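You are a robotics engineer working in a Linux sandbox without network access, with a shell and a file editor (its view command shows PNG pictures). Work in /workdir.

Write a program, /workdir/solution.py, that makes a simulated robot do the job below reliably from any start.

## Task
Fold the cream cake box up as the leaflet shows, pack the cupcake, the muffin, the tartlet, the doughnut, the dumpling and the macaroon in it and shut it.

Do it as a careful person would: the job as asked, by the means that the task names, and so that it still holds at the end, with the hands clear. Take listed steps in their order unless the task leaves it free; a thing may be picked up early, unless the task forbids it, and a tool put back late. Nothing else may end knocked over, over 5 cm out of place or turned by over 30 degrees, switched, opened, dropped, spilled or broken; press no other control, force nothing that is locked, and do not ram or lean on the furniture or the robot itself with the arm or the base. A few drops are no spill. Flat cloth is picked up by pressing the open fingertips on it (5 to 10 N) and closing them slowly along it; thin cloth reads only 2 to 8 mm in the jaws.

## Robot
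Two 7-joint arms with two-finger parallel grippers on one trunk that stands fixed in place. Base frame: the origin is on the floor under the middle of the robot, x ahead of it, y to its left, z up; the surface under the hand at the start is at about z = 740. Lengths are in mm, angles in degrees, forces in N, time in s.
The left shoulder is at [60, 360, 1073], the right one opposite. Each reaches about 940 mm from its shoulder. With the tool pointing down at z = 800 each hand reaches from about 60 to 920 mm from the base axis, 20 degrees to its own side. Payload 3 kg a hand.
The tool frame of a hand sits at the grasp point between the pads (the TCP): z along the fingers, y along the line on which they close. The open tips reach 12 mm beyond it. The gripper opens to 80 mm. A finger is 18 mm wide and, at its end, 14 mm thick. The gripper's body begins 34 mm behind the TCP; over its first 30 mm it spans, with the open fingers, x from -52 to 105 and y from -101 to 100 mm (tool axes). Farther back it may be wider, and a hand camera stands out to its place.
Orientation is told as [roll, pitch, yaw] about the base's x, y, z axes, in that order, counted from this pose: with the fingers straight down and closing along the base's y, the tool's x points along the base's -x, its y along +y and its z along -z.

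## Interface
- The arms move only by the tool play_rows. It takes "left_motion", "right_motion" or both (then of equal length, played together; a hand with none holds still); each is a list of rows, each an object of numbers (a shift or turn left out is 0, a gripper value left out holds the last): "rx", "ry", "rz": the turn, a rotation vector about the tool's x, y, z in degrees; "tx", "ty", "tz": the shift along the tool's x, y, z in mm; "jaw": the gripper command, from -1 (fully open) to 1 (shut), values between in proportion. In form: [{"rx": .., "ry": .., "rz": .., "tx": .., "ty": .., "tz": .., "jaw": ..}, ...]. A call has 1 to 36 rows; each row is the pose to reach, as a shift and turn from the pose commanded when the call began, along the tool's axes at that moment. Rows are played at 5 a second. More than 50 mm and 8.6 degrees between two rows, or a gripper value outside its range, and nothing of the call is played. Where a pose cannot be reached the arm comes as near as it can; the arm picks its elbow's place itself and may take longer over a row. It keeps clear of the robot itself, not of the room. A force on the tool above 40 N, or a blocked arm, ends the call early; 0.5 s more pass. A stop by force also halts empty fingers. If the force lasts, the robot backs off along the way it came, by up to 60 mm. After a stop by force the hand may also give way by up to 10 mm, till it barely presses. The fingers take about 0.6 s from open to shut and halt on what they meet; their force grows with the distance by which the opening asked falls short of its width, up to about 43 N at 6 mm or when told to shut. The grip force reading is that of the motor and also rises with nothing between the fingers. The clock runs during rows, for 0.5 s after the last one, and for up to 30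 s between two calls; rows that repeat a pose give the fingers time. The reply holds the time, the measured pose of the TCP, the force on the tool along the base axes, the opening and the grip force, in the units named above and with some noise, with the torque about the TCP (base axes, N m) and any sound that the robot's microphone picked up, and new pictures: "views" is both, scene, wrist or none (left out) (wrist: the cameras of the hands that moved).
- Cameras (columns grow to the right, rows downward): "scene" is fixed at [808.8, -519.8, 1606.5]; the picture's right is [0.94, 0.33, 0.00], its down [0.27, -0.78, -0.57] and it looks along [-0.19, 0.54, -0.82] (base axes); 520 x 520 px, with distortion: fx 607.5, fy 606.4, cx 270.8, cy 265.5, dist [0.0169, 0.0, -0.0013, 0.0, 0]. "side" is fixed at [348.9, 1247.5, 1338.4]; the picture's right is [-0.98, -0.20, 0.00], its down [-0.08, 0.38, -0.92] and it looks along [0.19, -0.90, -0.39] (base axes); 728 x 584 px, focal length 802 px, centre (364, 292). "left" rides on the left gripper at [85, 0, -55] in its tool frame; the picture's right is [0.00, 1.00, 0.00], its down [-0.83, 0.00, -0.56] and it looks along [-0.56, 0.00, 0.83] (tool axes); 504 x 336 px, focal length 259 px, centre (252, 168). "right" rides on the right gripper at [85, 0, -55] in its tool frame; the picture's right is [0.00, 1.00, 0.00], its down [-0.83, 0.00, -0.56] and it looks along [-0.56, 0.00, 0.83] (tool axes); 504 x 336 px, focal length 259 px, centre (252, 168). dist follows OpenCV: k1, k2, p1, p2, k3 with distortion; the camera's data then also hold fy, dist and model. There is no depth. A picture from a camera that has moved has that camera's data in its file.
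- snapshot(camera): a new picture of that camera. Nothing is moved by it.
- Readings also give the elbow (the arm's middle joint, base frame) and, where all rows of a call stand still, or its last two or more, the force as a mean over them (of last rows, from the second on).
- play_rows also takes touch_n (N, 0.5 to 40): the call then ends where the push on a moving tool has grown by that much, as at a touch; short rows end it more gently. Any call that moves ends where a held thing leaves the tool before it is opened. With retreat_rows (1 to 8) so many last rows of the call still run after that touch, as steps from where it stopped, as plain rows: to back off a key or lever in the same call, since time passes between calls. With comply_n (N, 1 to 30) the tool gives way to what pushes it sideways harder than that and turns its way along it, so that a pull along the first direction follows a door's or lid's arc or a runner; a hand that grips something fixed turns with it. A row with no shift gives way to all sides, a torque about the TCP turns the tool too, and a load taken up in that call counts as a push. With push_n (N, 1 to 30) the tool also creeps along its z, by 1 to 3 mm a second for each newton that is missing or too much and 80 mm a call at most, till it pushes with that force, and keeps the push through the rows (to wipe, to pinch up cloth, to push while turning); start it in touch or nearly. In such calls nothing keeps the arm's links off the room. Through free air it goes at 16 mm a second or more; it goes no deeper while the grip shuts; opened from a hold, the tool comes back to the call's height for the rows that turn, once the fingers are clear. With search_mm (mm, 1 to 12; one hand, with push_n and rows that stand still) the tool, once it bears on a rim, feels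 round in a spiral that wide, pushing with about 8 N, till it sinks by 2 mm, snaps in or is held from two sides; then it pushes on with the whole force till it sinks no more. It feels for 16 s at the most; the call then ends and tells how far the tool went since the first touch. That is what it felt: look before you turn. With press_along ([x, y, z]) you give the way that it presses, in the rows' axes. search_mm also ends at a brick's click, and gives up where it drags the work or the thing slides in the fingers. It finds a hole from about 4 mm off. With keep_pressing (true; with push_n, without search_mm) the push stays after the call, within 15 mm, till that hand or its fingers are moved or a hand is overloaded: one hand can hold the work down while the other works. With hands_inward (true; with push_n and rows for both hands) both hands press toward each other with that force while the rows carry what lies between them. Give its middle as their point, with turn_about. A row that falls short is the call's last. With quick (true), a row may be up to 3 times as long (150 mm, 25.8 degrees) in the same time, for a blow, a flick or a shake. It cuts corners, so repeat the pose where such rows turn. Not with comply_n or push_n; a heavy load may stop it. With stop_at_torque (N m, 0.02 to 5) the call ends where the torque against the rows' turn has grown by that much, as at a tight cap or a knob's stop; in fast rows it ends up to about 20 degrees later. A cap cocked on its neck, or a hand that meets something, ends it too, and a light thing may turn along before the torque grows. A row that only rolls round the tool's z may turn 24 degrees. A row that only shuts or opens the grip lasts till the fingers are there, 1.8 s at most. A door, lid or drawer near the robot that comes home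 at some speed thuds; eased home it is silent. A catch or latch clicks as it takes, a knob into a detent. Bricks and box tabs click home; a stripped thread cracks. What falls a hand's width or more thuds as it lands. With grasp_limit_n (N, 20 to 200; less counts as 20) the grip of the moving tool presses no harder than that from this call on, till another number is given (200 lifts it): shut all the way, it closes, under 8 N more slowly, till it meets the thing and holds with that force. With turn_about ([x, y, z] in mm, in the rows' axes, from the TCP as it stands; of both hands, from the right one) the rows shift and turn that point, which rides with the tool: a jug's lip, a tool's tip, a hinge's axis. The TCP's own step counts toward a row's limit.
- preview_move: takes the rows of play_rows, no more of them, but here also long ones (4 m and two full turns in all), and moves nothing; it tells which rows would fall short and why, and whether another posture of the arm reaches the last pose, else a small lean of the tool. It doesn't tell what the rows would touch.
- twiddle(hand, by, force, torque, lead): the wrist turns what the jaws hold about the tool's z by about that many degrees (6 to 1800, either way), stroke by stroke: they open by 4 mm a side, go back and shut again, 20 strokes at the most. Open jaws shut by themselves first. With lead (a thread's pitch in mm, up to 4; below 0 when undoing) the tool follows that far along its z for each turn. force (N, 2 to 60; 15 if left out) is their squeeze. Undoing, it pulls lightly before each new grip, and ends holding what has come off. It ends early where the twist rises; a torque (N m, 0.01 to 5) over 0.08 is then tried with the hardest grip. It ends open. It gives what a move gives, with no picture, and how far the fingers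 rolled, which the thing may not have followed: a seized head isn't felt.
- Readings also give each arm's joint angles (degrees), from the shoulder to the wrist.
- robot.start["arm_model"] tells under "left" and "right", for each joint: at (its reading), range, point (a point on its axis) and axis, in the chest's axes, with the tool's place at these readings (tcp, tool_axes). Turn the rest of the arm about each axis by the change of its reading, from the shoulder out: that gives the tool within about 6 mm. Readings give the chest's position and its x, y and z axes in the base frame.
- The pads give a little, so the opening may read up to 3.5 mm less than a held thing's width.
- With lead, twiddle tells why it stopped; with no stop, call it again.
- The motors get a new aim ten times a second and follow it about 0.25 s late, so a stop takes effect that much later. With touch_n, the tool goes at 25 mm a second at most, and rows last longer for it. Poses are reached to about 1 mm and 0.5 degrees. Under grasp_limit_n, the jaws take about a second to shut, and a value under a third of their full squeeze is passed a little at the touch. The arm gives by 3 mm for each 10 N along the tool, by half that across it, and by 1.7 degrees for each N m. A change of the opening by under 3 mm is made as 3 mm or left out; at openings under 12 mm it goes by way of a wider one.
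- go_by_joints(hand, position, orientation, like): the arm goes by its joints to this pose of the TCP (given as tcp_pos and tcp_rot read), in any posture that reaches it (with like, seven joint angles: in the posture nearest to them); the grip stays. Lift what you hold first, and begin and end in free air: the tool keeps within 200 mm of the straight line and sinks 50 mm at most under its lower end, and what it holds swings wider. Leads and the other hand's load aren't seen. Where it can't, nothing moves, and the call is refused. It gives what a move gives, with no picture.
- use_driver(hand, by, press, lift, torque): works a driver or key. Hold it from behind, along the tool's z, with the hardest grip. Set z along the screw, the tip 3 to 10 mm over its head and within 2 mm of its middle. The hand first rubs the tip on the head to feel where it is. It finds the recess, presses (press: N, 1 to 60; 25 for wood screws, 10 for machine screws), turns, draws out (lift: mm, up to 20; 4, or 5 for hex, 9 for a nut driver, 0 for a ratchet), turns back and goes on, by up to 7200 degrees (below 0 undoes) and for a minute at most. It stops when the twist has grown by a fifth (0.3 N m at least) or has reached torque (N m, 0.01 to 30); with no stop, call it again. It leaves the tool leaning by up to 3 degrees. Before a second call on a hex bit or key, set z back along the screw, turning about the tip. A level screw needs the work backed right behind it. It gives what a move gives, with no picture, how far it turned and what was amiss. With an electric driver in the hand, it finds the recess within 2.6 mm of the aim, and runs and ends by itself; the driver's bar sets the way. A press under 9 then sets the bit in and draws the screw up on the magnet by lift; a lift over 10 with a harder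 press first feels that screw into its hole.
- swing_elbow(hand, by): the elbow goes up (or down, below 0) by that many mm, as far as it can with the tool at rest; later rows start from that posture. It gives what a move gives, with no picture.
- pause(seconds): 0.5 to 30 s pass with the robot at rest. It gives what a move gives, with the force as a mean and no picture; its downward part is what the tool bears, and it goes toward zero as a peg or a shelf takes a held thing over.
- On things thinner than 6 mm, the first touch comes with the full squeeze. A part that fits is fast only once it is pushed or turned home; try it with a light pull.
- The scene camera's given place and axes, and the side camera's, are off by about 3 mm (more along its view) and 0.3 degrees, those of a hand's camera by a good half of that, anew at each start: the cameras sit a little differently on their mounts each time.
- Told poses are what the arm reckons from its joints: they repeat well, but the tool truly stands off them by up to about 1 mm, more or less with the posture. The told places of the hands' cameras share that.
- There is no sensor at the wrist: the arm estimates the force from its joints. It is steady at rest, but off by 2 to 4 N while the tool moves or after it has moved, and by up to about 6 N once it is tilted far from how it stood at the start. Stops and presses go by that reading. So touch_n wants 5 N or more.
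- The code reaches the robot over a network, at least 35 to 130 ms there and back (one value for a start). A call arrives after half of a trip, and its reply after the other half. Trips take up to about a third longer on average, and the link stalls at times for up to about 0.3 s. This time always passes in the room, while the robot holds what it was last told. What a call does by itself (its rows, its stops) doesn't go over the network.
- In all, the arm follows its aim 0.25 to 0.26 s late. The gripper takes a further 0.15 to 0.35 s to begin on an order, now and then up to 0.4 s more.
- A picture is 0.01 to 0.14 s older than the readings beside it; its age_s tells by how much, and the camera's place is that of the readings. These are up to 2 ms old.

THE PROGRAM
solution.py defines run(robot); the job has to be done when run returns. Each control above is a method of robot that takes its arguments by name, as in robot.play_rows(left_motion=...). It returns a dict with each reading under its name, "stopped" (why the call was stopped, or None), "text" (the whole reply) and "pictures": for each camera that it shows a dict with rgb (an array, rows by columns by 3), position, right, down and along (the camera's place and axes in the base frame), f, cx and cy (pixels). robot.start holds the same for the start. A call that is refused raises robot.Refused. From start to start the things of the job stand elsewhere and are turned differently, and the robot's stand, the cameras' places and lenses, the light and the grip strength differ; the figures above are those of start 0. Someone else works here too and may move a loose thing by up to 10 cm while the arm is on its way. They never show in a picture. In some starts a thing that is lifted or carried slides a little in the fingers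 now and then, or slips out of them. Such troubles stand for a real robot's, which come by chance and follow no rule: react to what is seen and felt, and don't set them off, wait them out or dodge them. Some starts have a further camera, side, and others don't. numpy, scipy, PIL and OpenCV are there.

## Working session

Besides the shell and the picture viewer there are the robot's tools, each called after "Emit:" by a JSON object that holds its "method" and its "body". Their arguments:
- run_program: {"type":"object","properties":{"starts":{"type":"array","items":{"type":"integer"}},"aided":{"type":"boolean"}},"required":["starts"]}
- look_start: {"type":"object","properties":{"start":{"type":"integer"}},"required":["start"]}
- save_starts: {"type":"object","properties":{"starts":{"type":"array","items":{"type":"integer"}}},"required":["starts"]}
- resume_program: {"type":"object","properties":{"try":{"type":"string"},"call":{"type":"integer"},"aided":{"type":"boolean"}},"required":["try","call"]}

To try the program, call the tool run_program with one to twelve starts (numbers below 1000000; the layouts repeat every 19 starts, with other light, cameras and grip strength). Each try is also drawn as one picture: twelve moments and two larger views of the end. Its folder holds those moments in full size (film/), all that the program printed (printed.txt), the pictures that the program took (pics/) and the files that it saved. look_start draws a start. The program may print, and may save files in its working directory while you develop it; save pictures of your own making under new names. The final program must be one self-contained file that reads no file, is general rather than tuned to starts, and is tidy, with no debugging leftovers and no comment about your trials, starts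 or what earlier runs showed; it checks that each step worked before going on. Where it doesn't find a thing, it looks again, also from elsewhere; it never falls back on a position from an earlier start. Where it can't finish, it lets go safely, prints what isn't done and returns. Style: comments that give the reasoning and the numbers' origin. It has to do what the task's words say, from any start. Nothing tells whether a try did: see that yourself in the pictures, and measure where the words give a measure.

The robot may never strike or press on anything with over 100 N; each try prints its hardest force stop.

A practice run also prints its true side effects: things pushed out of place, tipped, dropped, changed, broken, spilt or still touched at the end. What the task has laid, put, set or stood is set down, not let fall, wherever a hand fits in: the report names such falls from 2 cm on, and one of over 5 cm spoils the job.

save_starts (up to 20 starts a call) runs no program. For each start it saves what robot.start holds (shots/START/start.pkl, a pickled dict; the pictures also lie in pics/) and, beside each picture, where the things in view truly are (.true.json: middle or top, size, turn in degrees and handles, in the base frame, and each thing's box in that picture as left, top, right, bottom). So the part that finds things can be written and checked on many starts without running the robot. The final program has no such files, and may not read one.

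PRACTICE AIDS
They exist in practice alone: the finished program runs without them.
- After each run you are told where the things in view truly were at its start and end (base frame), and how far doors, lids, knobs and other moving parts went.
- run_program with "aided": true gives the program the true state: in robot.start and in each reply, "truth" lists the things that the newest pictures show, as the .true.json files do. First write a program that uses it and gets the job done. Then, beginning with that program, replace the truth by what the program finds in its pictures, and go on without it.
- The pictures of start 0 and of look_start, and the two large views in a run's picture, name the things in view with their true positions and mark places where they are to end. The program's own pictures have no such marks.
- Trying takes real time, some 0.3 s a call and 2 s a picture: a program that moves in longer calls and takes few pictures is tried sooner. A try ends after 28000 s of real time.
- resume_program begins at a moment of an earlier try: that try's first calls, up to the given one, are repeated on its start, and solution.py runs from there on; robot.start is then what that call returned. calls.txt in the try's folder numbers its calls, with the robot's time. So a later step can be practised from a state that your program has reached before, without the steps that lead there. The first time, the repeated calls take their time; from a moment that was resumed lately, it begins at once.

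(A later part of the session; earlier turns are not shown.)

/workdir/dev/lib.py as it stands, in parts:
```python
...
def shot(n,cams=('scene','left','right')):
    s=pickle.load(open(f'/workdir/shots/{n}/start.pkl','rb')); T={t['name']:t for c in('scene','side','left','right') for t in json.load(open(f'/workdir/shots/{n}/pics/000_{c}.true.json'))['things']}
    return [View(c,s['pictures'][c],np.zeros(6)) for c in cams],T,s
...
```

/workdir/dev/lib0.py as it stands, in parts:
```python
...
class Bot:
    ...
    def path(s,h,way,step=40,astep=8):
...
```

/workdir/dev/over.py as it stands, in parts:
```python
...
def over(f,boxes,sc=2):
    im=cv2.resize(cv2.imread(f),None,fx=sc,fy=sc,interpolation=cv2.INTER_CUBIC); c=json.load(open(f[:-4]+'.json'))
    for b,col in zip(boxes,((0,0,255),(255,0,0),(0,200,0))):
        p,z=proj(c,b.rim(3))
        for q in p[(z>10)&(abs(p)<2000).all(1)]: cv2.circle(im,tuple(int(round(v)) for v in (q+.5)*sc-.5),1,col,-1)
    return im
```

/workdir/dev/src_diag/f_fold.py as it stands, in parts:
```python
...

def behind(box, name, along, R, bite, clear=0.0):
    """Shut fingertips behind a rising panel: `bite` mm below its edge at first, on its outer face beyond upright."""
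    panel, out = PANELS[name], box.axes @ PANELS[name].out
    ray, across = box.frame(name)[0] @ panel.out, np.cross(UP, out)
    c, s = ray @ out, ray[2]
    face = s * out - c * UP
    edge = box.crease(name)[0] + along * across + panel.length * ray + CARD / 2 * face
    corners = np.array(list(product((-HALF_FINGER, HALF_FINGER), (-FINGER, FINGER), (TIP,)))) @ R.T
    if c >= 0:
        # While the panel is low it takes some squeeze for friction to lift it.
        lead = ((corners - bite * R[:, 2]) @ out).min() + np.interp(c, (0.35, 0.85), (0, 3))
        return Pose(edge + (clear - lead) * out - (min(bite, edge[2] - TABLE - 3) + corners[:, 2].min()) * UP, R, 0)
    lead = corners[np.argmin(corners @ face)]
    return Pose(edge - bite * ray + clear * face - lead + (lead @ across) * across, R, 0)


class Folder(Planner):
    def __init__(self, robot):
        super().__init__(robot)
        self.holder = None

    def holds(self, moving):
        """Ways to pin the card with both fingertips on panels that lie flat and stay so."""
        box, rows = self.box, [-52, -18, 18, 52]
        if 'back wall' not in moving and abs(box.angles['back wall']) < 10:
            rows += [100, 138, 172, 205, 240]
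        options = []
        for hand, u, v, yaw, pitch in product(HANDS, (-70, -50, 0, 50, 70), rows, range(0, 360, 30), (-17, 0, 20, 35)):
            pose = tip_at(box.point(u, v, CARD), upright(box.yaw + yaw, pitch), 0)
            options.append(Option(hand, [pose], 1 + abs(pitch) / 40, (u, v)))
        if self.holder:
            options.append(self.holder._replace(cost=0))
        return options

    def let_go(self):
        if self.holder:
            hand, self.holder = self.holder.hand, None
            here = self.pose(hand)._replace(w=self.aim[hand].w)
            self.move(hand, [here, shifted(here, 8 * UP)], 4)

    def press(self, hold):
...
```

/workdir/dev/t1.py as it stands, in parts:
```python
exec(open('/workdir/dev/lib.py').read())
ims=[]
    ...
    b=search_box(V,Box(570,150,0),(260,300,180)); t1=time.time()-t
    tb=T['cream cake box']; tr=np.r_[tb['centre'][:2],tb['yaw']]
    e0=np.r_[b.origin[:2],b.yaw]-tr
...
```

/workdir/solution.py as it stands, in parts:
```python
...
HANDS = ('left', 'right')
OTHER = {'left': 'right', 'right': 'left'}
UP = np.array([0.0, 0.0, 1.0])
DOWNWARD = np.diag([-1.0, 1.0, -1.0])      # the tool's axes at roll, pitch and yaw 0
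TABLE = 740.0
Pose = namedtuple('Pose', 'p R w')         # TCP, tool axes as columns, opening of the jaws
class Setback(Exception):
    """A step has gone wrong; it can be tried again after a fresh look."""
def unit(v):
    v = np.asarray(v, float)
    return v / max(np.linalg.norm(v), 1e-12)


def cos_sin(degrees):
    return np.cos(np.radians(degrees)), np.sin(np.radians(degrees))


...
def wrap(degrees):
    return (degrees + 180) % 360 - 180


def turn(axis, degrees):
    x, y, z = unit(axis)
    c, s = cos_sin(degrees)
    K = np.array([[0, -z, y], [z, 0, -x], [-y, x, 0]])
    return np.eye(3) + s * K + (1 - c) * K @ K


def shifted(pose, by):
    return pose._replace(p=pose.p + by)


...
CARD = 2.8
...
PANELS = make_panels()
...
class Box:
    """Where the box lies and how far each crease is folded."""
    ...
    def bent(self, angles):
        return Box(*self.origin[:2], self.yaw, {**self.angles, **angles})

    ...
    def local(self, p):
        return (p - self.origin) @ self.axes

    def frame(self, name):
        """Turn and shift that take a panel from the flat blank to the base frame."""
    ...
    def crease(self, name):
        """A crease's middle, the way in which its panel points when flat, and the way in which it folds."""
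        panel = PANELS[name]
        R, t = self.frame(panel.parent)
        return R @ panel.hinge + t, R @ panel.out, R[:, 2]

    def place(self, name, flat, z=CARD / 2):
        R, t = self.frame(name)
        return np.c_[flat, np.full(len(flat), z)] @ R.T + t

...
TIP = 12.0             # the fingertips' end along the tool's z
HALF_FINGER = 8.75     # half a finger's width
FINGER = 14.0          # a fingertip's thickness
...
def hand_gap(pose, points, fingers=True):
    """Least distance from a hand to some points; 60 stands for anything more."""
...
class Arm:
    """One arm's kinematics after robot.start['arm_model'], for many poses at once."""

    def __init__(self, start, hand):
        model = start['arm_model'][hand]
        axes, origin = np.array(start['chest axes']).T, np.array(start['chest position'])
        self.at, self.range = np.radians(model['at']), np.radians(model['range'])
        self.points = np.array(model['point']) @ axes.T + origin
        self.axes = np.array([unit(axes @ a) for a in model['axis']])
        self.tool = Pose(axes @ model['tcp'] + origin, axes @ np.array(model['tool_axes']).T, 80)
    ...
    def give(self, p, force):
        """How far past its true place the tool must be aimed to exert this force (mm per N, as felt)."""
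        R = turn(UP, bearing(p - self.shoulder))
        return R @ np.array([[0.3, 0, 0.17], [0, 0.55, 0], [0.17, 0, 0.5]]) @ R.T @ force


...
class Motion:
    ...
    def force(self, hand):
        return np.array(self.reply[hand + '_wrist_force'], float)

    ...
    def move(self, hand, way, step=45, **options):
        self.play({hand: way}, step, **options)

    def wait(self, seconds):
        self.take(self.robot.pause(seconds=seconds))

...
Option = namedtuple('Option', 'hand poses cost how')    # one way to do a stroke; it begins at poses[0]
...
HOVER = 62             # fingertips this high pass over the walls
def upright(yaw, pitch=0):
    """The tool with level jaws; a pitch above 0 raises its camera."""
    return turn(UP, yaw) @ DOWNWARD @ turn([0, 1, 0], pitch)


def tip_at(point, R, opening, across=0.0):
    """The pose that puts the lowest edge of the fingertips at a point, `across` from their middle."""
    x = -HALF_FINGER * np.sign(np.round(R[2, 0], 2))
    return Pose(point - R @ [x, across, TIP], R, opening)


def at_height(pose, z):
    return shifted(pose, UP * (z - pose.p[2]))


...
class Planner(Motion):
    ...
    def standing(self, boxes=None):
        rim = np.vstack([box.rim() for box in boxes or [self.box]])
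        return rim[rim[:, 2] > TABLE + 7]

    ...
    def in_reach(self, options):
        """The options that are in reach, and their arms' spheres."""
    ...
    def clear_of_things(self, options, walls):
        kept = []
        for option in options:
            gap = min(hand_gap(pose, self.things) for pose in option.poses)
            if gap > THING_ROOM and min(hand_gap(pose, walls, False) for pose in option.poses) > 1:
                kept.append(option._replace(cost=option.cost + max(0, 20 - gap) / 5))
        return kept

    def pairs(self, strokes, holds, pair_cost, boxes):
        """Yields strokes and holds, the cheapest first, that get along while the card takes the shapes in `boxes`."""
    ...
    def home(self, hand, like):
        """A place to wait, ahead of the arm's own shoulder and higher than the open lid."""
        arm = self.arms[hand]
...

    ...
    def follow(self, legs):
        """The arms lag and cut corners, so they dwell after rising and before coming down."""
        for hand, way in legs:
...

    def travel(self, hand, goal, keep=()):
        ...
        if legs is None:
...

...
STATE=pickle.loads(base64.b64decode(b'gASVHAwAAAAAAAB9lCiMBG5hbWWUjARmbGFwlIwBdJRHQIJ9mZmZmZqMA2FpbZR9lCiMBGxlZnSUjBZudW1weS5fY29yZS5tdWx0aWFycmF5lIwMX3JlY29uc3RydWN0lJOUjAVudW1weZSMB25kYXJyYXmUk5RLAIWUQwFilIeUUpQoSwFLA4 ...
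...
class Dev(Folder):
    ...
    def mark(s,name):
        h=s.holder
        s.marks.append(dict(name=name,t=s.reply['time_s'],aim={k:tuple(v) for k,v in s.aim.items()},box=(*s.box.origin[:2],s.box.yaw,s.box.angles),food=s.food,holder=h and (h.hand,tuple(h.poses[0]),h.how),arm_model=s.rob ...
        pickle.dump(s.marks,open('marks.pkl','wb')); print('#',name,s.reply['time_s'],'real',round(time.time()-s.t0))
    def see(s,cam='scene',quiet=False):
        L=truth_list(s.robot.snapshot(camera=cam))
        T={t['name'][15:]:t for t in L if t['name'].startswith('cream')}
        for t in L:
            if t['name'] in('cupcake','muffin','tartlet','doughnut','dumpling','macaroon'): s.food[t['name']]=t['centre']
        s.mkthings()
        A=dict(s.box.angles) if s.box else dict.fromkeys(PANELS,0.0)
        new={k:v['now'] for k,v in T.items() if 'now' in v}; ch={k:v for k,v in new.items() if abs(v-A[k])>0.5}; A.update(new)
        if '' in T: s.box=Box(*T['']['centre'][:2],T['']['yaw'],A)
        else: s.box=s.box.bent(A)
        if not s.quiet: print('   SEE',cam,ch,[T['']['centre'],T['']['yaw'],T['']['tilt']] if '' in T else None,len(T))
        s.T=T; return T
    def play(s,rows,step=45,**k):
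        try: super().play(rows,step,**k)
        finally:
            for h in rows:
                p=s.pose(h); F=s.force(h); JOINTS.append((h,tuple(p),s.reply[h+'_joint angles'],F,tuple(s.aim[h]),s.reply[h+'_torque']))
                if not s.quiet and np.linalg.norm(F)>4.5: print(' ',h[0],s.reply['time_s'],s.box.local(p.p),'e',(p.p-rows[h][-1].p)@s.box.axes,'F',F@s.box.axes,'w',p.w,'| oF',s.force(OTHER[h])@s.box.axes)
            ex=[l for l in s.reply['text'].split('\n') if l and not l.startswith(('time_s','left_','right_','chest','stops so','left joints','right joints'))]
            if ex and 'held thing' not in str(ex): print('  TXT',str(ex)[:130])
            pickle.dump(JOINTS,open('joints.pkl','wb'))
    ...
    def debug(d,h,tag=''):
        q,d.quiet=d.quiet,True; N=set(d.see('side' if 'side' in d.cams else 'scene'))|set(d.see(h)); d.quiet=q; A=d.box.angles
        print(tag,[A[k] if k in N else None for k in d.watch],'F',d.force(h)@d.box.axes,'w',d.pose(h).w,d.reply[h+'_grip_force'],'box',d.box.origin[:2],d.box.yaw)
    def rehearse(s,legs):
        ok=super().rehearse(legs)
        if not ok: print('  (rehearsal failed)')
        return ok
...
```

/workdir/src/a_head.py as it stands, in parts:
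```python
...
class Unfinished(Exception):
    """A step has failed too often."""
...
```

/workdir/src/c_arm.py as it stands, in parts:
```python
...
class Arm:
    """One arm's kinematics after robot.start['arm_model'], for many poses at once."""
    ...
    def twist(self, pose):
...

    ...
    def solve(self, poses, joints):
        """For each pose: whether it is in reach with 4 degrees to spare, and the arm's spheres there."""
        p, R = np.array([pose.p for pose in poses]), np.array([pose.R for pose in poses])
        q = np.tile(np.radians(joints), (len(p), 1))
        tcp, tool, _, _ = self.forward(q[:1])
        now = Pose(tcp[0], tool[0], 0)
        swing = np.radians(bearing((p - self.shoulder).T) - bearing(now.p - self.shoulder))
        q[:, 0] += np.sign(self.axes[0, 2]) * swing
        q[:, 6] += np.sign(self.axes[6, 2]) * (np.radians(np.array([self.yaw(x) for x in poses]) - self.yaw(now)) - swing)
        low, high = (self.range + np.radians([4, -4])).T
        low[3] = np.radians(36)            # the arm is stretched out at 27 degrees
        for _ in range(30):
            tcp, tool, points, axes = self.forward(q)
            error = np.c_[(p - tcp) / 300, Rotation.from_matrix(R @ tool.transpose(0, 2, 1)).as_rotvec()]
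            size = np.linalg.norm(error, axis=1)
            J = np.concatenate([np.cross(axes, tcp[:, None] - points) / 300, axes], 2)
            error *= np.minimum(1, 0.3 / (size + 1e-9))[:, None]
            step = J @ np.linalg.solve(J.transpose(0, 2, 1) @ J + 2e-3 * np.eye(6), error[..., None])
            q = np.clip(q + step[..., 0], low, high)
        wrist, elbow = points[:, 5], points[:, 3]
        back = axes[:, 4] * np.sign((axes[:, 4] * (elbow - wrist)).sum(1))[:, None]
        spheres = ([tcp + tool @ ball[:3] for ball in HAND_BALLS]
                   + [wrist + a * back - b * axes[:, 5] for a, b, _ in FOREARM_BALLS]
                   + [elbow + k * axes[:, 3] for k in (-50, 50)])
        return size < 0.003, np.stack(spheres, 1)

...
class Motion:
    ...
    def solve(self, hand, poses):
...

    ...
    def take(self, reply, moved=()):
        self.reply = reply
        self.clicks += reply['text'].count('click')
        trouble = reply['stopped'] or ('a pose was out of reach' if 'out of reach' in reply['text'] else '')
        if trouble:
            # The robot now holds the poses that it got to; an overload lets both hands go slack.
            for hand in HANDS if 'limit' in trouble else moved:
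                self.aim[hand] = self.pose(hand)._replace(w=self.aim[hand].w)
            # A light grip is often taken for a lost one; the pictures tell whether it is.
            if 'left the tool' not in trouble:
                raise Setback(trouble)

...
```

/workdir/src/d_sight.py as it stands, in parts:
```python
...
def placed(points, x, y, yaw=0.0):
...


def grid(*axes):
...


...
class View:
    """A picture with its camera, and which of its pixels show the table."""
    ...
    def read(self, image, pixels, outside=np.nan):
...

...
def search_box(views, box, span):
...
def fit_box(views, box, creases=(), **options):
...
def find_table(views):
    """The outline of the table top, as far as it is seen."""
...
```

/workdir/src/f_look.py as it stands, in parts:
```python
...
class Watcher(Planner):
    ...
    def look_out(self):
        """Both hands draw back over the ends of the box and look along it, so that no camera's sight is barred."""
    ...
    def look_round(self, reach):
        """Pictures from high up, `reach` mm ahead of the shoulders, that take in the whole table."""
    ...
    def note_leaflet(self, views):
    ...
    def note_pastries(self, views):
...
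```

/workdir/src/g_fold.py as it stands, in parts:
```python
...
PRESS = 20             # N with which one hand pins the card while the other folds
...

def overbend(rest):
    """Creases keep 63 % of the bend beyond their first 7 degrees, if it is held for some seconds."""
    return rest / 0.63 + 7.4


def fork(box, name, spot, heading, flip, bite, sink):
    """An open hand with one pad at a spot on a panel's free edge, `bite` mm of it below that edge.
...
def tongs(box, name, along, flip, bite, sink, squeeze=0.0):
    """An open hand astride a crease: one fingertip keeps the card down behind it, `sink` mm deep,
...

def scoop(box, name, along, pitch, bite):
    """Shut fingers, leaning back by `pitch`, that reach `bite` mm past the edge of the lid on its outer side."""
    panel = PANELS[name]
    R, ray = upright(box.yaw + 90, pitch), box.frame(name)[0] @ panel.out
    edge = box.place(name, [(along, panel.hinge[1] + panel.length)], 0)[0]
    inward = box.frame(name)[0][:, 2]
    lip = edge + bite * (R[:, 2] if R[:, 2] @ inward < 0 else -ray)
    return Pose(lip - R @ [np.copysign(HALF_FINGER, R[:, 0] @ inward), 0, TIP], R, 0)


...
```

```bash
cd /workdir && python3 - <<'E'
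s=open('src/g_fold.py').read()
head=s[:s.index("def scoop(")]
body='''def behind(box, name, along, R, bite, clear=0.0):
    """Shut fingertips behind a rising panel: `bite` mm below its edge at first, on its outer face beyond upright."""
    panel, out = PANELS[name], box.axes @ PANELS[name].out
    ray, across = box.frame(name)[0] @ panel.out, np.cross(UP, out)
    c, s = ray @ out, ray[2]
    face = s * out - c * UP
    edge = box.crease(name)[0] + along * across + panel.length * ray + CARD / 2 * face
    corners = np.array(list(product((-HALF_FINGER, HALF_FINGER), (-FINGER, FINGER), (TIP,)))) @ R.T
    if c >= 0:
        # While the panel is low it takes some squeeze for friction to lift it.
        lead = ((corners - bite * R[:, 2]) @ out).min() + np.interp(c, (0.35, 0.85), (0, 3))
        return Pose(edge + (clear - lead) * out - (min(bite, edge[2] - TABLE - 3) + corners[:, 2].min()) * UP, R, 0)
    lead = corners[np.argmin(corners @ face)]
    return Pose(edge - bite * ray + clear * face - lead + (lead @ across) * across, R, 0)


def behind_ear(box, name, R, angle, clear=0.0):
    """Shut fingertips against an ear's outer face, 38 mm from its crease. They rise as they go, as the ear does."""
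    middle, out, inward = box.crease(name)
    c, s = cos_sin(angle)
    inward = unit(inward * [1, 1, 0])
    ray, face = c * out + s * inward, s * out - c * inward
    u, v, _ = box.local(middle)
    corners = np.array(list(product((-HALF_FINGER, HALF_FINGER), (-FINGER, FINGER), (0,)))) @ R.T
    root = box.point(np.sign(u) * 101, v, np.interp(angle, (25, 100, 145), (7, 26, 17)))
    point = root + 38 * ray + ((corners @ face).max() + CARD / 2 + clear) * face
    return Pose(point - TIP * R[:, 2] - corners[:, 2].min() * UP, R, 0)


def roller(box, R, angles, clear=0.0):
    """Parted fingers, one behind the other, with the first one's back against the inner wall's edge."""
    box, ahead = box.bent(dict(zip(FRONT, angles))), box.heading(90)
    if sum(angles) < 90:
        spot = box.place('inner wall', [(0, -167)], 0)[0] + 7 * R[:, 2]
    else:
        spot = box.place('inner wall', [(0, -159)], 0)[0]
    return Pose(spot - TIP * R[:, 2] - (ROLL_OPENING / 2 + FINGER + clear) * ahead, R, ROLL_OPENING)


def hovering(pose):
    return at_height(pose, max(pose.p[2] + 15, TABLE + HOVER + TIP))


class Folder(Watcher):
    """The strokes that fold the card. In each, one hand pins the card down and the other works."""

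    def roomier(self):
        """A placing to which the box can be slid in a straight line, if the hands would work much better there."""
        rim = self.box.local(self.box.rim(25))
        leaflet, pastries = KDTree(self.leaflet[:, :2]), KDTree(self.loose + [(0, 0)])
        inward = np.array([unit([-y, x]) for x, y in np.roll(self.table, -1, 0) - self.table])
        now = np.r_[self.box.origin[:2], self.box.yaw]

        def gaps(placing):
            points = placed(rim, *placing)[:, :2]
            return np.array([leaflet.query(points)[0].min(), pastries.query(points)[0].min() - CUP,
                             (points @ inward.T - (self.table * inward).sum(1)).min()])

        def cost(placing):
            # A palm overhangs the edge that it works by 70 mm, a pair of fingers by 60. The right arm
            # has farthest to go: it reaches 790 mm with the tool upright.
            cramped = np.maximum([100, 65, 15] - gaps(placing), 0) / [25, 15, 15]
            far = max(0, np.linalg.norm(placing[:2] - self.arms['right'].shoulder[:2]) - 690) / 50
            return cramped @ cramped + far ** 2 + (wrap(placing[2]) / 15) ** 2 + np.linalg.norm(placing - now) / 150

        steps = np.arange(-160, 161, 20)
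        placings = now + grid(steps, steps, np.arange(-48, 49, 8))
        costs = np.array([cost(placing) for placing in placings])
        least = np.minimum([12, 12, -20], gaps(now) - [2, 2, 15])
        for i in np.argsort(costs)[:(costs < cost(now) - 1.5).sum()]:
            if all((gaps(placing) >= least).all() for placing in np.linspace(now, placings[i], 16)):
                return placings[i]
        return None

    def slide(self, placing):
        """Rubber grips the card better than the table does, so two fingertips on the floor take the box along."""
        now = np.r_[self.box.origin[:2], self.box.yaw]
        boxes = [Box(*x) for x in np.linspace(now, placing, int(np.linalg.norm((placing - now) * [1, 1, 2]) / 5) + 2)]
        options = []
        for hand, yaw, pitch in product(HANDS, range(0, 360, 45), (0, 15)):
            way = [tip_at(box.point(0, 15, CARD), upright(box.yaw + yaw, pitch), 70) for box in boxes]
            if hand_gap(way[0], self.standing()) > 2:
                options.append(Option(hand, [way[0], way[-1]], pitch / 20, way))
        options = self.in_reach(self.clear_of_things(options, self.leaflet))[0]
        if not options:
            raise Setback('no hand can slide the box')
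        hand, _, _, way = min(options, key=lambda option: option.cost)
        sink = self.arms[hand].give(way[0].p, -10 * UP)
        self.travel(OTHER[hand], self.home(OTHER[hand], self.aim[OTHER[hand]]))
        self.travel(hand, hovering(way[0]))
        self.confirm(hand)
        self.move(hand, [shifted(pose, sink) for pose in way] + [shifted(way[-1], z * UP) for z in (-3, 0, 5, 15)])

    def holds(self, moving):
        """Ways to pin the card with both fingertips on panels that lie flat and stay so."""
        box, rows = self.box, [-52, -18, 18, 52]
        if 'back wall' not in moving and not box.angles['back wall']:
            rows += [100, 138, 172, 205, 240]
        return [Option(hand, [tip_at(box.point(u, v, CARD), upright(box.yaw + yaw, pitch), 0)], abs(pitch) / 40, (u, v))
                for hand, u, v, yaw, pitch in product(HANDS, (-70, -50, 0, 50, 70), rows, range(0, 360, 30), (-17, 0, 20, 35))]

    def press(self, hold):
        hand, pose = hold.hand, hold.poses[0]
        sink = self.arms[hand].give(pose.p, -PRESS * UP)
        self.holder = hold
        self.move(hand, [shifted(pose, UP * z) for z in (6, 3)] + [shifted(pose, sink * k) for k in np.linspace(0, 1, 7)])
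        if self.force(hand)[2] < PRESS / 2:
            raise Setback('the card is not pinned')

    def part_way(self, moving, k):
        return {name: self.box.angles[name] + k * (angle - self.box.angles[name]) for name, angle in moving.items()}

    def set_up(self, strokes, moving, pair_cost, holds=None):
        """Pins the card with one hand and brings the other one over the start of the best stroke."""
        boxes = [self.box.bent(self.part_way(moving, k)) for k in (0, 0.5, 0.75, 1)]
        for stroke, hold in islice(self.pairs(strokes, holds or self.holds(moving), pair_cost, boxes), 12):
            legs = self.legs({hold.hand: shifted(hold.poses[0], UP * 12), stroke.hand: stroke.poses[0]})
            # The arms lean toward each other as they work, and the card may shift.
            nearer = 25 * unit(hold.poses[0].p - stroke.poses[-1].p)
            work = [(hold.hand, hold.poses), (stroke.hand, [shifted(pose, nearer) for pose in stroke.poses + stroke.poses[:1]])]
            if legs and self.rehearse(legs + work):
                self.follow(legs)
                self.press(hold)
                self.confirm(stroke.hand)
                self.guesses = [self.part_way(moving, k) for k in np.linspace(0.08, 1, 12)]
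                return stroke
        raise Setback('the hands find no room at the ' + next(iter(moving)))

    def lean_in(self, hand, out, wanted):
        """Both arms are springy, so they lean toward each other until the force is there."""
        for _ in range(3):
            missing = wanted - self.force(hand) @ out
            if missing < 1.5:
                break
            pushes = {hand: -missing * out, OTHER[hand]: missing * out}
            self.play({h: [shifted(self.aim[h], self.arms[h].give(self.aim[h].p, f) + 0.1 * f)]
                       for h, f in pushes.items()}, 2.5)

    def lift_edge(self, hand, first, stages, out, force, grounded):
        """Presses a pad against an edge and takes it up by friction, for as long as the edge stays on."""
        holder, pinned = OTHER[hand], self.aim[OTHER[hand]]
        beside = shifted(first, 5 * out)
        self.move(hand, [shifted(beside, z * UP) for z in (30, 12, 5, 3, 1.5, 0) + (-1,) * grounded])
        # Where the table has stopped the hand, that height is the true one.
        level = UP * (self.pose(hand).p[2] - beside.p[2] - 0.5) * grounded
        bias = self.force(hand) @ out
        self.move(hand, [shifted(first, level - 2.5 * out)], 2)
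        for way in stages:
            self.lean_in(hand, out, force + bias)
            offset = self.aim[hand].p - first.p
            self.move(hand, [shifted(pose, offset) for pose in way])
            first = way[-1]
            if self.force(hand) @ out - bias < force / 3 - 3:
                break
        self.wait(3)
        self.play({holder: [pinned], hand: [shifted(first, 12 * out)]}, 4)

    def edge_height(self, name, spot):
        return self.box.place(name, [spot], 0)[0, 2] - TABLE

    def pry(self, name, spots, moving, force):
        """Gets the edge of a panel up, which bends the creases in `moving` to those angles."""
        def pose_at(how, k):
            box = self.box.bent({n: np.interp(k, (0, 1 if angle else 0.4), (self.box.angles[n], angle))
                                 for n, angle in moving.items()})
            return fork(box, name, *how, bite, min(10 * k, 2.5) if name == next(iter(moving)) else None)

        def pair_cost(stroke, hold):
            # The push has to aim at the holding hand, or the card swivels.
            return (np.cross(self.box.heading(stroke.how[1]), hold.poses[0].p - stroke.poses[1].p)[2] / 20) ** 2

        height = self.edge_height(name, spots[0][0])
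        bite = min(height - 2, 12) if height > 4 else 0
        strokes = []
        for hand, (spot, heading), flip in product(HANDS, spots, (1, -1)):
            how = spot, heading, flip
            start = shifted(pose_at(how, 0), 5 * self.box.heading(heading))
            strokes.append(Option(hand, [hovering(start), start, pose_at(how, 1)], 0, how))
        hand, _, _, how = self.set_up(strokes, moving, pair_cost)
        out = self.box.heading(how[1])
        stages = [[pose_at(how, k) for k in stage]
                  for stage in (np.linspace(0.04, 0.2, 5), np.linspace(0.25, 0.4, 4), np.linspace(0.44, 1, 14))]
        self.lift_edge(hand, pose_at(how, 0), stages, out, force, bite == 0)
        # The panel springs back after the finger, which has to be past its whole arc before it rises.
        self.move(hand, [shifted(self.aim[hand], max(0, (pose_at(how, 0.3).p - self.aim[hand].p) @ out + 8) * out)], 12)

    def push_over(self, name, peak):
        """Bends a side that stands off the table to that angle and holds it there while the crease sets."""
        def pose_at(how, angle, clear=0.0):
            return behind(self.box.bent({name: angle}), name, *how, 8, clear)

        def pair_cost(stroke, hold):
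            return ((stroke.poses[1].p - hold.poses[0].p) @ self.box.heading(90) / 45) ** 2

        start, strokes = self.box.angles[name], []
        for hand, along, yaw, pitch in product(HANDS, (-52, -18, 18, 52), range(0, 360, 90), (-12, 0, 15)):
            how = along, upright(self.box.yaw + yaw, pitch)
            first = pose_at(how, start, 9)
            strokes.append(Option(hand, [hovering(first), first, pose_at(how, peak)], abs(pitch) / 8, how))
        hand, _, _, how = self.set_up(strokes, {name: peak}, pair_cost)
        self.move(hand, self.rows(hand, [pose_at(how, start, 9)], 20)
                  + [pose_at(how, start, 4)] + [pose_at(how, a) for a in np.linspace(start, peak, 15)])
        self.wait(5)
        self.move(hand, [pose_at(how, a) for a in np.linspace(peak, 95, 4)[1:]] + [pose_at(how, 70, 6)], 20)

    def fold_side(self, name):
        s = PANELS[name].out[0]
        if self.box.angles[name] < 18:
            # The pad holds a flat edge with 11 to 17 N: with less it slips, with more it rides over.
            self.pry(name, [((142 * s, v), 90 - 90 * s) for v in (-52, -18, 18, 52)], {name: 55}, 14.5)
        else:
            self.push_over(name, 135)       # there the ears meet the flat walls

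    def fold_ear(self, name, rest):
        peak = overbend(rest)
        inward = unit(self.box.crease(name)[2] * [1, 1, 0])
        strokes = []
        for hand, yaw, lean in product(HANDS, range(0, 360, 30), (6, 12, 18)):
            # The tips lead: a push higher up would tip the side inward and dig the ear's end into the card.
            R = turn(np.cross(inward, UP), lean) @ upright(self.box.yaw + yaw)
            start, *way = (behind_ear(self.box, name, R, *at) for at in ((0, 14), (70, 0), (peak, 0)))
            strokes.append(Option(hand, [hovering(start), start] + way, abs(lean - 14) / 8 + 3 * abs(R[:, 1] @ inward), R))
        hand, _, _, R = self.set_up(strokes, {name: peak}, lambda a, b: np.linalg.norm(a.poses[1].p - b.poses[0].p) / 300)
        self.move(hand, [behind_ear(self.box, name, R, 0, 14)], 20)
        self.move(hand, [behind_ear(self.box, name, R, angle) for angle in np.linspace(0, peak, 14)], 14)
        self.wait(4)
        self.move(hand, [behind_ear(self.box, name, R, angle, 2) for angle in np.linspace(peak, rest - 15, 5)[1:]], 20)

    def roll_front(self):
        """Curls the inner wall over the ears while the front wall rises, then pinches the two together."""
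        now = [self.box.angles[name] for name in FRONT]
        strokes = []
        for hand, yaw in product(HANDS, (0, 180)):
            R = upright(self.box.yaw + yaw)
            start, last = roller(self.box, R, now, 8), at_height(roller(self.box, R, ROLL[-1]), TABLE + 25)
            strokes.append(Option(hand, [hovering(start), start, roller(self.box, R, ROLL[6]), last], 0, R))
        hand, _, _, R = self.set_up(strokes, dict(zip(FRONT, LOCKED)), lambda a, b: abs(b.how[0]) / 30 + b.how[1] / 100)
        self.guesses += [dict(zip(FRONT, angles)) for angles in ROLL]

        def astride_wall(z, opening):
            return Pose(self.box.point(0, -78.3 + max(opening, 9.5) / 2, z + TIP), R, opening)

        self.move(hand, [roller(self.box, R, now, 8)], 20)
        self.move(hand, [roller(self.box, R, angles) for angles in [now] + ROLL if sum(angles) >= sum(now)], 14)
        self.move(hand, [astride_wall(z, ROLL_OPENING) for z in (40, 10)], 3)
        # The tabs ride on the floor. A moderate pinch brings them over their slots, a pull down takes them in.
        self.move(hand, [astride_wall(10, opening) for opening in (20, 13, 6.6) for _ in range(5)], 3)
        self.move(hand, [astride_wall(2, 6.6)] * 3, 2)
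        self.move(hand, [astride_wall(6, 12)] * 4 + [astride_wall(10, 24)] * 4, 3)
        self.move(hand, [astride_wall(58, 24)] * 2 + [astride_wall(58, 0)] * 4, 15)
        self.move(hand, [shifted(astride_wall(46, 0), self.arms[hand].give(self.aim[hand].p, -25 * UP))] * 3, 2)
        self.move(hand, [astride_wall(55, 0)], 4)

    def fold_front(self):
        if self.edge_height('inner wall', (0, -167.6)) < 14:
            self.pry('inner wall', [((u, -167.6), -90) for u in (0, -20, 20)], dict(zip(FRONT, (30, 24, 12))), 14.5)
        else:
            self.roll_front()

    def pinch_over(self, name, along, peak):
        """Overbends a wing between the jaws, so that no sideways push can swivel the box."""
        def pose_at(flip, angle):
            box = self.box.bent({name: angle, 'back wall': 0, 'lid': 0})
            return tongs(box, name, along, flip, 10, 5, np.interp(angle, (start, start + 15, 110), (0, 7, 4)))

        def ready(flip):
            p, R, opening = pose_at(flip, start)
            return Pose(p + 4 * self.box.axes @ PANELS[name].out, R, min(80, opening + 8))

        start = self.box.angles[name]
        strokes = [Option(hand, [shifted(ready(flip), 60 * UP), ready(flip), pose_at(flip, 115), pose_at(flip, peak)], 0, flip)
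                   for hand, flip in product(HANDS, (1, -1))]
        hand, _, _, flip = self.set_up(strokes, {name: peak, 'back wall': 0}, lambda a, b: abs(b.how[0]) / 40 + abs(b.how[1]) / 60)
        self.move(hand, [ready(flip)], 15)
        self.move(hand, [pose_at(flip, angle) for angle in np.linspace(start, peak, 34)])
        self.wait(4)
        self.move(hand, [shifted(self.aim[hand], z * UP) for z in (3, 8, 16, 30, 55)])

    def fold_on_lid(self, name):
        """Wings and flap are too short to be lifted flat. With the lid raised a little, a pad gets under them."""
        s = PANELS[name].out[0]
        flap = [((u, 299), 90) for u in (0, -50, 50)]
        # A wing is taken at its corner and pushed toward the tray, since only there the other hand finds room.
        spots = [((129.8 * s, 244), 90 - 46 * s)] if s else flap
        if s and self.box.angles[name] > 25:
            self.pinch_over(name, -25 * s, 162)
        elif self.edge_height(name, spots[0][0]) < 8:
            self.pry('lid flap', flap, {'back wall': 25, 'lid': 21}, 6)
        else:
            self.pry(name, spots, {name: 75, 'back wall': 0, 'lid': 0}, 14)
'''
head=head.replace('''

def overbend''','''FRONT = ('front wall', 'wall top', 'inner wall')
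LOCKED = (90, 80, 100)
ROLL_OPENING = 28
# These three creases' angles on the way. The inner wall has to curl first: coming in low, it drags the ears along.
ROLL = [(15, 14, 6), (18, 24, 11), (20, 38, 13), (24, 52, 13), (28, 66, 12), (40, 64, 10), (52, 62, 9), (64, 60, 8),
        (74, 60, 8), (82, 62, 8), (86, 72, 9), (88, 82, 10)]


def overbend''',1)
open('src/g_fold.py','w').write(head+body)
E
cat > src/j_job.py <<'E'

# ---------------------------------------------------------------------------- the job
class Job(Folder):
    def keep_looking(self, look):
        for _ in range(3):
            try:
                return look()
            except Setback as setback:
                print('Looking again:', setback)
        raise Unfinished('the work cannot be seen')

    def attempt(self, stroke, *arguments):
        try:
            stroke(*arguments)
        except Setback as setback:
            print('Setback:', setback)
        self.keep_looking(self.look)

    def fold(self, name, enough, stroke, *arguments):
        """Repeats a stroke until the crease is seen to stay at that angle or more."""
        for _ in range(7):
            if self.box.angles[name] >= enough:
                return
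            self.attempt(stroke, *arguments)
        raise Unfinished(f'the {name} does not stay folded')

    def make_room(self):
        for _ in range(3):
            placing = self.roomier()
            if placing is None:
                break
            self.attempt(self.slide, placing)

    def fold_up(self):
        if self.box.angles['front wall'] < 80:
            self.make_room()
            for side in HANDS:
                self.fold(side + ' side', 66, self.fold_side, side + ' side')
            # Front ears left a little open are pushed home by the wall and so lie close against it.
            for (end, rest), side in product((('front', 61), ('back', 77)), HANDS):
                self.fold(f'{side} {end} ear', rest - 16, self.fold_ear, f'{side} {end} ear', rest)
            self.fold('front wall', 84, self.fold_front)
        self.make_room()
        for side in HANDS:
            self.fold(side + ' lid wing', 82, self.fold_on_lid, side + ' lid wing')
        # The lid has no catch. It is held by its flap's spring against the inner wall, so that is bent only half way.
        self.fold('lid flap', 30, self.fold_on_lid, 'lid flap')
E
cat > dev/harness.py <<'E'

# ---- dev harness
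import pickle, time
np.set_printoptions(suppress=True, linewidth=200, precision=1)
KEEP=('mounts','table','leaflet','loose','boxed','things','guesses','clicks')
FOOD=('cupcake','muffin','tartlet','doughnut','dumpling','macaroon')
SHORT=lambda k:''.join(w[0] for w in k.split()).upper() if ' ' in k else k
def log(*a):
    with open('log.txt','a') as f: print(*a,file=f)
class Dev(Job):
    def __init__(s,robot):
        if 'arm_model' not in robot.start: robot.start['arm_model']=STATE['arm_model']
        super().__init__(robot); s.marks=[]; s.t0=time.time(); s.T={}; s.nl=0; s.shown=[]
        if STATE:
            s.aim={h:Pose(*p) for h,p in STATE['aim'].items()}; s.box=Box(*STATE['box']); s.__dict__.update(STATE['keep'])
            h=STATE['holder']; s.holder=h and Option(h[0],[Pose(*h[1])],0,h[2])
    def state(s,name=''):
        h=s.holder
        return pickle.loads(pickle.dumps(dict(name=name,t=s.reply['time_s'],aim={k:tuple(v) for k,v in s.aim.items()},box=s.box and (*s.box.origin[:2],s.box.yaw,s.box.angles),keep={k:getattr(s,k) for k in KEEP},holder=h and (h.hand,tuple(h.poses[0]),h.how),arm_model=s.robot.start['arm_model'],reply={k:v for k,v in s.reply.items() if k not in('pictures','truth')})))
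    def mark(s,name):
        s.marks.append(s.state(name)); pickle.dump(s.marks,open('marks.pkl','wb'))
    def views(s,*names):
        out=[]; s.T={}
        for n in names:
            r=s.robot.snapshot(camera=n); t=r.get('truth') or []; t=t if isinstance(t,list) else t['things']
            s.T.update({x['name'].replace('cream cake box ',''):x for x in t}); out.append(View(n,r['pictures'][n],s.mounts[n]))
        s.nl+=1; pickle.dump(dict(pics={v.name:v.picture for v in out},T=s.T,state=s.state()),open(f'v{s.nl:03}.pkl','wb'))
        return out
    def errors(s):
        T=s.T; o=''
        if 'cream cake box' in T:
            b=T['cream cake box']; e=np.r_[-s.box.local(np.r_[b['centre'][:2],740])[:2],s.box.yaw-b['yaw']]
            if abs(e).max()>1.6 or b['tilt']: o+=f" POSE ERR {e} tilt {b['tilt']}"
        bad={SHORT(k):(round(s.box.angles[k]),t['now']) for k,t in T.items() if 'now' in t and abs(t['now']-s.box.angles[k])>(4 if 'ear' not in k and k not in FRONT[1:] else 9)}
        P=s.loose+s.boxed; pe=[(f,round(min([np.linalg.norm(p-T[f]['centre'][:2]) for p in P]+[999]))) for f in FOOD if f in T]
        pe=[x for x in pe if x[1]>6]
        return o+(f' ANG ERR {bad}' if bad else '')+(f' FOOD ERR {pe}' if pe else '')
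    def confirm(s,h):
        b=s.box; super().confirm(h); log(' confirm v%d'%s.nl,b.local(s.box.origin)[:2],round(s.box.yaw-b.yaw,1),s.errors())
    def survey(s):
        super().survey(); print('survey',s.box.origin[:2],round(s.box.yaw,1),len(s.loose),s.errors()); s.mark('survey')
    def attempt(s,stroke,*a):
        b=s.box; tag=stroke.__name__+' '+' '.join(SHORT(x) for x in a if isinstance(x,str)); log('==',len(s.marks),tag)
        super().attempt(stroke,*a)
        ch=' '.join(f'{SHORT(k)}={v:.0f}' for k,v in s.box.angles.items() if abs(v-b.angles[k])>2.5); mv=np.r_[b.local(s.box.origin)[:2],s.box.yaw-b.yaw]
        line=f"{len(s.marks)} {tag} t{s.reply['time_s']:.0f} v{s.nl}: {ch}"+(f' moved {mv.round()}' if abs(mv).max()>3 else '')+(f' food {len(s.loose)}+{len(s.boxed)}' if len(s.loose)!=6 else '')+s.errors()
        print(line); log(line,'real',round(time.time()-s.t0)); s.mark(tag)
    def play(s,rows,step=45):
        try: super().play(rows,step)
        finally:
            for h in rows:
                p=s.pose(h); F=s.force(h)
                if s.box and (np.linalg.norm(F)>4.5 or p.p[2]<790): log(' ',h[0],s.reply['time_s'],s.box.local(p.p),'e',(p.p-rows[h][-1].p)@s.box.axes,'F',F@s.box.axes,'w',p.w,s.reply[h+'_grip_force'],'| oF',s.force(OTHER[h])@s.box.axes)
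    def take(s,reply,moved=()):
        ex=[l for l in reply['text'].split('\n') if l and not l.startswith(('time_s','left_','right_','chest','stops so','left joints','right joints'))]
        if ex: log('  TXT',str(ex)[:160])
        super().take(reply,moved)
    def rehearse(s,legs):
        ok=super().rehearse(legs)
        if not ok: log('  (rehearsal failed)')
        return ok
    def set_up(s,*a):
        t=time.process_time(); c=super().set_up(*a)
        d=lambda o:(o.hand,round(s.arms[o.hand].yaw(o.poses[0])-s.box.yaw),round(np.degrees(np.arcsin(o.poses[0].R[2,0]))))
        log('  PAIR',d(c),s.box.local(c.poses[0].p).round(),'hold',d(s.holder),s.holder.how,round(time.process_time()-t,1),'s cpu')
        return c
E
cat > dev/mk.py <<'E'
# mk.py experiment [run_folder mark_index]  -> builds solution.py (dev version); prints call number for resume
import sys,glob,pickle,base64,os
src=''.join(open(f).read() for f in sorted(glob.glob('/workdir/src/[a-y]_*.py')))
st=None
if len(sys.argv)>2:
    d=glob.glob(f'/workdir/runs/{sys.argv[2]}')[0]
    st=pickle.load(open(d+'/marks.pkl','rb'))[int(sys.argv[3])]
    n=[l.split()[0] for l in open(d+'/calls.txt') if l.split()[0].isdigit() and float(l.split()[1])<=st['t']+0.051 and 'snapshot' not in l and 'preview' not in l]
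    print('resume',os.path.basename(d),'call',n[-1],st['name'])
s='\nimport pickle,base64\nSTATE=pickle.loads(base64.b64decode(%r))\n'%base64.b64encode(pickle.dumps(st))
open('/workdir/solution.py','w').write(src+s+open('/workdir/dev/harness.py').read()+open(f'/workdir/dev/{sys.argv[1]}.py').read())
E
cat > dev/y1.py <<'E'
def run(robot):
    d=Dev(robot)
    try:
        if not STATE: d.keep_looking(d.survey)
        d.fold_up()
    except Unfinished as e: print('UNFINISHED',e)
E
cat > dev/dry.py <<'E'
# dry run of planning on saved starts: strokes are taken to succeed
import sys,os
G={}; exec(open('/workdir/solution.py').read(),G); globals().update({k:v for k,v in G.items() if not k.startswith('__')})
class Fake:
    Refused=KeyError
    def __init__(s,n):
        s.start=pickle.load(open(f'/workdir/shots/{n}/start.pkl','rb')); s.r=dict(s.start); s.r['text']=''; s.r['stopped']=None
    def preview_move(s,**k): return s.r
    def pause(s,**k): s.r['time_s']+=k['seconds']; return s.r
    def play_rows(s,**k):
        for h in HANDS:
            if h+'_motion' not in k: continue
            p=np.array(s.r[h+'_tcp_pos']); R=Rotation.from_euler('xyz',s.r[h+'_tcp_rot'],degrees=True).as_matrix()@DOWNWARD; P0,S0=p,R
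            for w in k[h+'_motion']:
                P=p+R@[w['tx'],w['ty'],w['tz']]; S=R@Rotation.from_rotvec([w['rx'],w['ry'],w['rz']],degrees=True).as_matrix()
                assert np.linalg.norm(P-P0)<50 and np.degrees(Rotation.from_matrix(S0.T@S).magnitude())<8.6,(P-P0,np.degrees(Rotation.from_matrix(S0.T@S).magnitude()))
                P0,S0=P,S; s.r[h+'_grip_width']=40*(1-w['jaw'])
            s.r[h+'_wrist_force']=[0,0,25]; s.r[h+'_grip_force']=2; s.r[h+'_tcp_pos']=P; s.r[h+'_tcp_rot']=Rotation.from_matrix(S@DOWNWARD).as_euler('xyz',degrees=True); n=len(k[h+'_motion'])
        s.r['time_s']=round(s.r['time_s']+0.6+n/5,1)
        return s.r
class Dry(Dev):
    def survey(s):
        V=[View(n,s.robot.start['pictures'][n],s.mounts[n]) for n in CAMERAS]
        s.box=fit_box(V,search_box(V,Box(570,150,0),(200,200,56)),mounts=True); s.note_leaflet(V); s.table=find_table(V); s.note_pastries(V); s.look_round(300); s.look_out(); s.after={}
    def views(s,*n): return []
    def mark(s,n): s.marks.append(0)
    def confirm(s,h): pass
    def lean_in(s,*a): pass
    def look(s): s.box=s.box.bent(s.after); s.after={}; s.look_out()
    def slide(s,p): super().slide(p); s.box=Box(*p,s.box.angles)
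    def set_up(s,st,moving,*a):
        c=super().set_up(st,moving,*a); s.after={k:max(3,.63*(v-7.4)) for k,v in moving.items()}
        if moving.get('front wall')==90: s.after={**moving,'left side':89,'right side':89,'left front ear':90,'right front ear':90}
        if moving.get('lid')==21: s.after={'back wall':4.8,'lid':3.6}
        if moving.get('back wall',0)>80: s.after={'back wall':52,'lid':20}
        return c
    def attempt(s,stroke,*a):
        b=s.box; Job.attempt(s,stroke,*a)
        if stroke.__name__=='slide': print(' slide',np.r_[b.origin[:2],b.yaw].round(),'->',a[0].round(),end='')
        log('==',stroke.__name__,a)
if os.path.exists('/workdir/dev/dry2.py'): exec(open('/workdir/dev/dry2.py').read())
G['Dev']=Dry
os.chdir('/tmp'); open('log.txt','w')
for n in sys.argv[1:]:
    print('=====',n,end=''); r=Fake(int(n)); t=time.time(); G['run'](r); print(' t',r.r['time_s'],'cpu',round(time.time()-t),flush=True)
E
python3 dev/mk.py y1; timeout 500 python3 dev/dry.py 0 3; grep -v "^  [lr] " /tmp/log.txt | head -40
```

```text
===== 0 slide [572. 116.   1.] -> [552. 156.   1.]Setback: the hands find no room at the right lid wing
Setback: the hands find no room at the right lid wing
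Setback: the hands find no room at the right lid wing
Setback: the hands find no room at the right lid wing
Setback: the hands find no room at the right lid wing
Setback: the hands find no room at the right lid wing
UNFINISHED the right lid wing does not stay folded
 t 571.3 cpu 65
===== 3 slide [701. 171. -16.] -> [641. 191.  -8.]Setback: the hands find no room at the right side
Setback: the hands find no room at the right side
Setback: the hands find no room at the right side
Setback: the hands find no room at the right side
Setback: the hands find no room at the right side
Setback: the hands find no room at the right side
Setback: the hands find no room at the right side
UNFINISHED the right side does not stay folded
 t 130.4 cpu 19
== slide (array([551.7, 156.2,   1.1]),)
  PAIR ('right', 90, 0) [-109.   52.   74.] hold ('left', 30, 35) (70, 18) 3.3 s cpu
== fold_side ('left side',)
  PAIR ('left', 0, 0) [-152.   52.   74.] hold ('right', 150, -17) (70, 18) 7.2 s cpu
== fold_side ('left side',)
  PAIR ('right', 90, 0) [109. -52.  74.] hold ('left', -90, -17) (-70, 52) 2.0 s cpu
== fold_side ('right side',)
  PAIR ('right', 180, 0) [152. -52.  74.] hold ('left', 0, -17) (-50, -18) 4.2 s cpu
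== fold_side ('right side',)
  PAIR ('right', 0, -12) [-127. -111.   74.] hold ('left', -90, 0) (-70, 172) 7.3 s cpu
== fold_ear ('left front ear', 61)
  PAIR ('right', 0, 12) [ 127. -111.   74.] hold ('left', -90, 0) (0, 100) 6.1 s cpu
== fold_ear ('right front ear', 61)
  PAIR ('left', -180, 12) [-127.  111.   74.] hold ('right', 120, 0) (70, -52) 7.5 s cpu
== fold_ear ('left back ear', 77)
  PAIR ('left', -180, -18) [128. 111.  74.] hold ('right', 60, 0) (-70, -52) 11.5 s cpu
== fold_ear ('right back ear', 77)
  PAIR ('right', 0, 0) [  -0. -135.   74.] hold ('left', -90, 0) (0, 240) 2.2 s cpu
== fold_front ()
  PAIR ('right', 0, 0) [   0. -197.   74.] hold ('left', -90, 0) (0, 138) 1.6 s cpu
== fold_front ()
  PAIR ('left', -180, 0) [ -0. 267.  74.] hold ('right', 90, 0) (0, -52) 0.9 s cpu
== fold_on_lid ('left lid wing',)
  PAIR ('left', -134, 0) [-106.  220.   74.] hold ('right', 120, 0) (50, 52) 0.7 s cpu
== fold_on_lid ('left lid wing',)
  PAIR ('left', -90, 0) [-89. 180.  79.] hold ('right', 90, -17) (0, -18) 0.7 s cpu
== fold_on_lid ('left lid wing',)
  PAIR ('left', -46, 0) [106. 221.  74.] hold ('right', 90, 0) (-70, 18) 0.7 s cpu
== fold_on_lid ('right lid wing',)
== fold_on_lid ('right lid wing',)
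== fold_on_lid ('right lid wing',)
== fold_on_lid ('right lid wing',)
== fold_on_lid ('right lid wing',)
== fold_on_lid ('right lid wing',)
== fold_on_lid ('right lid wing',)
== slide (array([640.7, 191. ,  -8.4]),)
  PAIR ('left', -90, 0) [-109.   18.   74.] hold ('right', 120, -17) (50, -52) 2.0 s cpu
== fold_side ('left side',)
  PAIR ('left', 0, 0) [-152.   18.   74.] hold ('right', 90, -17) (70, -52) 5.5 s cpu
== fold_side ('left side',)
```

```bash
cd /workdir && cat > dev/dry2.py <<'E'
_su=Dry.set_up
def su(s,st,moving,pc,holds=None):
    try: return _su(s,st,moving,pc,holds)
    except Setback:
        boxes=[s.box.bent(s.part_way(moving,k)) for k in(0,.5,.75,1)]; H=holds or s.holds(moving)
        print('\n',moving,'strokes',len(st),'reach',[o.hand[0] for o in s.in_reach(st)[0]],'thing gaps',[round(min(hand_gap(p,s.things) for p in o.poses)) for o in s.in_reach(st)[0]])
        P=list(islice(s.pairs(st,H,pc,boxes),12)); print('pairs',[(a.hand[0],round(s.arms[a.hand].yaw(a.poses[0])-s.box.yaw),b.how) for a,b in P])
        print([ (s.box.local(p.p).round(),np.round(np.degrees(np.arcsin(p.R[2,1]))),round(p.w)) for p in st[0].poses]); raise Unfinished('x')
Dry.set_up=su
E
timeout 500 python3 dev/dry.py 0 3
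```

```text
===== 0 slide [572. 116.   1.] -> [552. 156.   1.]
 {'right lid wing': 162, 'back wall': 0} strokes 4 reach [] thing gaps []
pairs []
[(array([ 89., 180.,  79.]), np.float64(12.0), 80), (array([ 89., 180.,  19.]), np.float64(12.0), 80), (array([ 63., 180.,  24.]), np.float64(35.0), 38), (array([ 57., 180.,  17.]), np.float64(28.0), 15)]
UNFINISHED x
 t 553.9 cpu 65
===== 3 slide [701. 171. -16.] -> [641. 191.  -8.]
 {'right side': 55} strokes 16 reach ['l', 'l', 'l', 'l', 'l', 'l', 'l', 'l'] thing gaps [43, 43, 47, 47, 51, 51, 55, 55]
pairs []
[(array([109., -52.,  74.]), np.float64(-2.0), 76), (array([109., -52.,  13.]), np.float64(-2.0), 76), (array([ 90., -52.,  39.]), np.float64(14.0), 66)]
UNFINISHED x
 t 110.1 cpu 13
```

```bash
cd /workdir && cat > dev/t4.py <<'E'
exec(open('/workdir/dev/lib.py').read())
V,T,s=shot(0,())
A=Arm(s,'left'); print(np.degrees(A.range), s['left_joint angles'])
import types
b=Box(552,156,1)
for a in(43,80,115,162):
    p=tongs(b.bent({'right lid wing':a}),'right lid wing',-25,1,10,5,4)
    src=open('/workdir/src/c_arm.py').read().replace("return size < 0.003, np.stack(spheres, 1)","return size, np.degrees(q)"); G=dict(globals()); exec(src,G)
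    print(a,A.twist(p),[x.round(4).tolist() for x in G['Arm'](s,'left').solve([p],s['left_joint angles'])])
E
python3 dev/t4.py
```

```text
[[-164.  164.]
 [ -99.   99.]
 [-164.  164.]
 [   6.  174.]
 [-164.  164.]
 [ -33.  179.]
 [-209.  119.]] [18.7, -7.1, 5.1, 129.8, 0.7, 57.3, 23.4]
43 -41.75663780315628 [[0.0], [[0.7142, 35.3755, 0.5209, 126.8842, -8.1082, 5.3282, -79.9149]]]
80 -41.68360356236934 [[0.0], [[9.6428, 36.646, -8.9853, 134.7628, -11.042, -17.5273, -74.0487]]]
115 -41.61646765316971 [[0.096], [[13.8894, 40.3557, -11.6768, 138.4069, -4.9749, -29.0, -76.6653]]]
162 -41.57911288128767 [[0.0], [[12.6663, 38.0269, -11.6784, 137.6828, -10.6342, -23.6394, -72.9767]]]
```

```bash
cd /workdir && cat > dev/x23.py <<'E'
def run(robot):
    d=Dev(robot); h='left'
    for x in (490,560):
        P=lambda a,z=770: Pose(np.array([x,380.,z]),turn([0,-1,0],a)@upright(-90),30)
        d.move(h,[P(0,900),P(0)])
        for a in(15,20,25,30,35):
            t=d.reply['time_s']
            try: d.move(h,[P(a)])
            except Setback as e: print(e); break
            print(x,a,d.reply[h+'_joint angles'],round(d.reply['time_s']-t,1),(d.pose(h).p-P(a).p),d.solve(h,[P(a)])[0])
        d.move(h,[P(0,800)]); print(d.reply[h+'_joint angles'])
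E
python3 dev/mk.py x23
```

```text
(no output)
```

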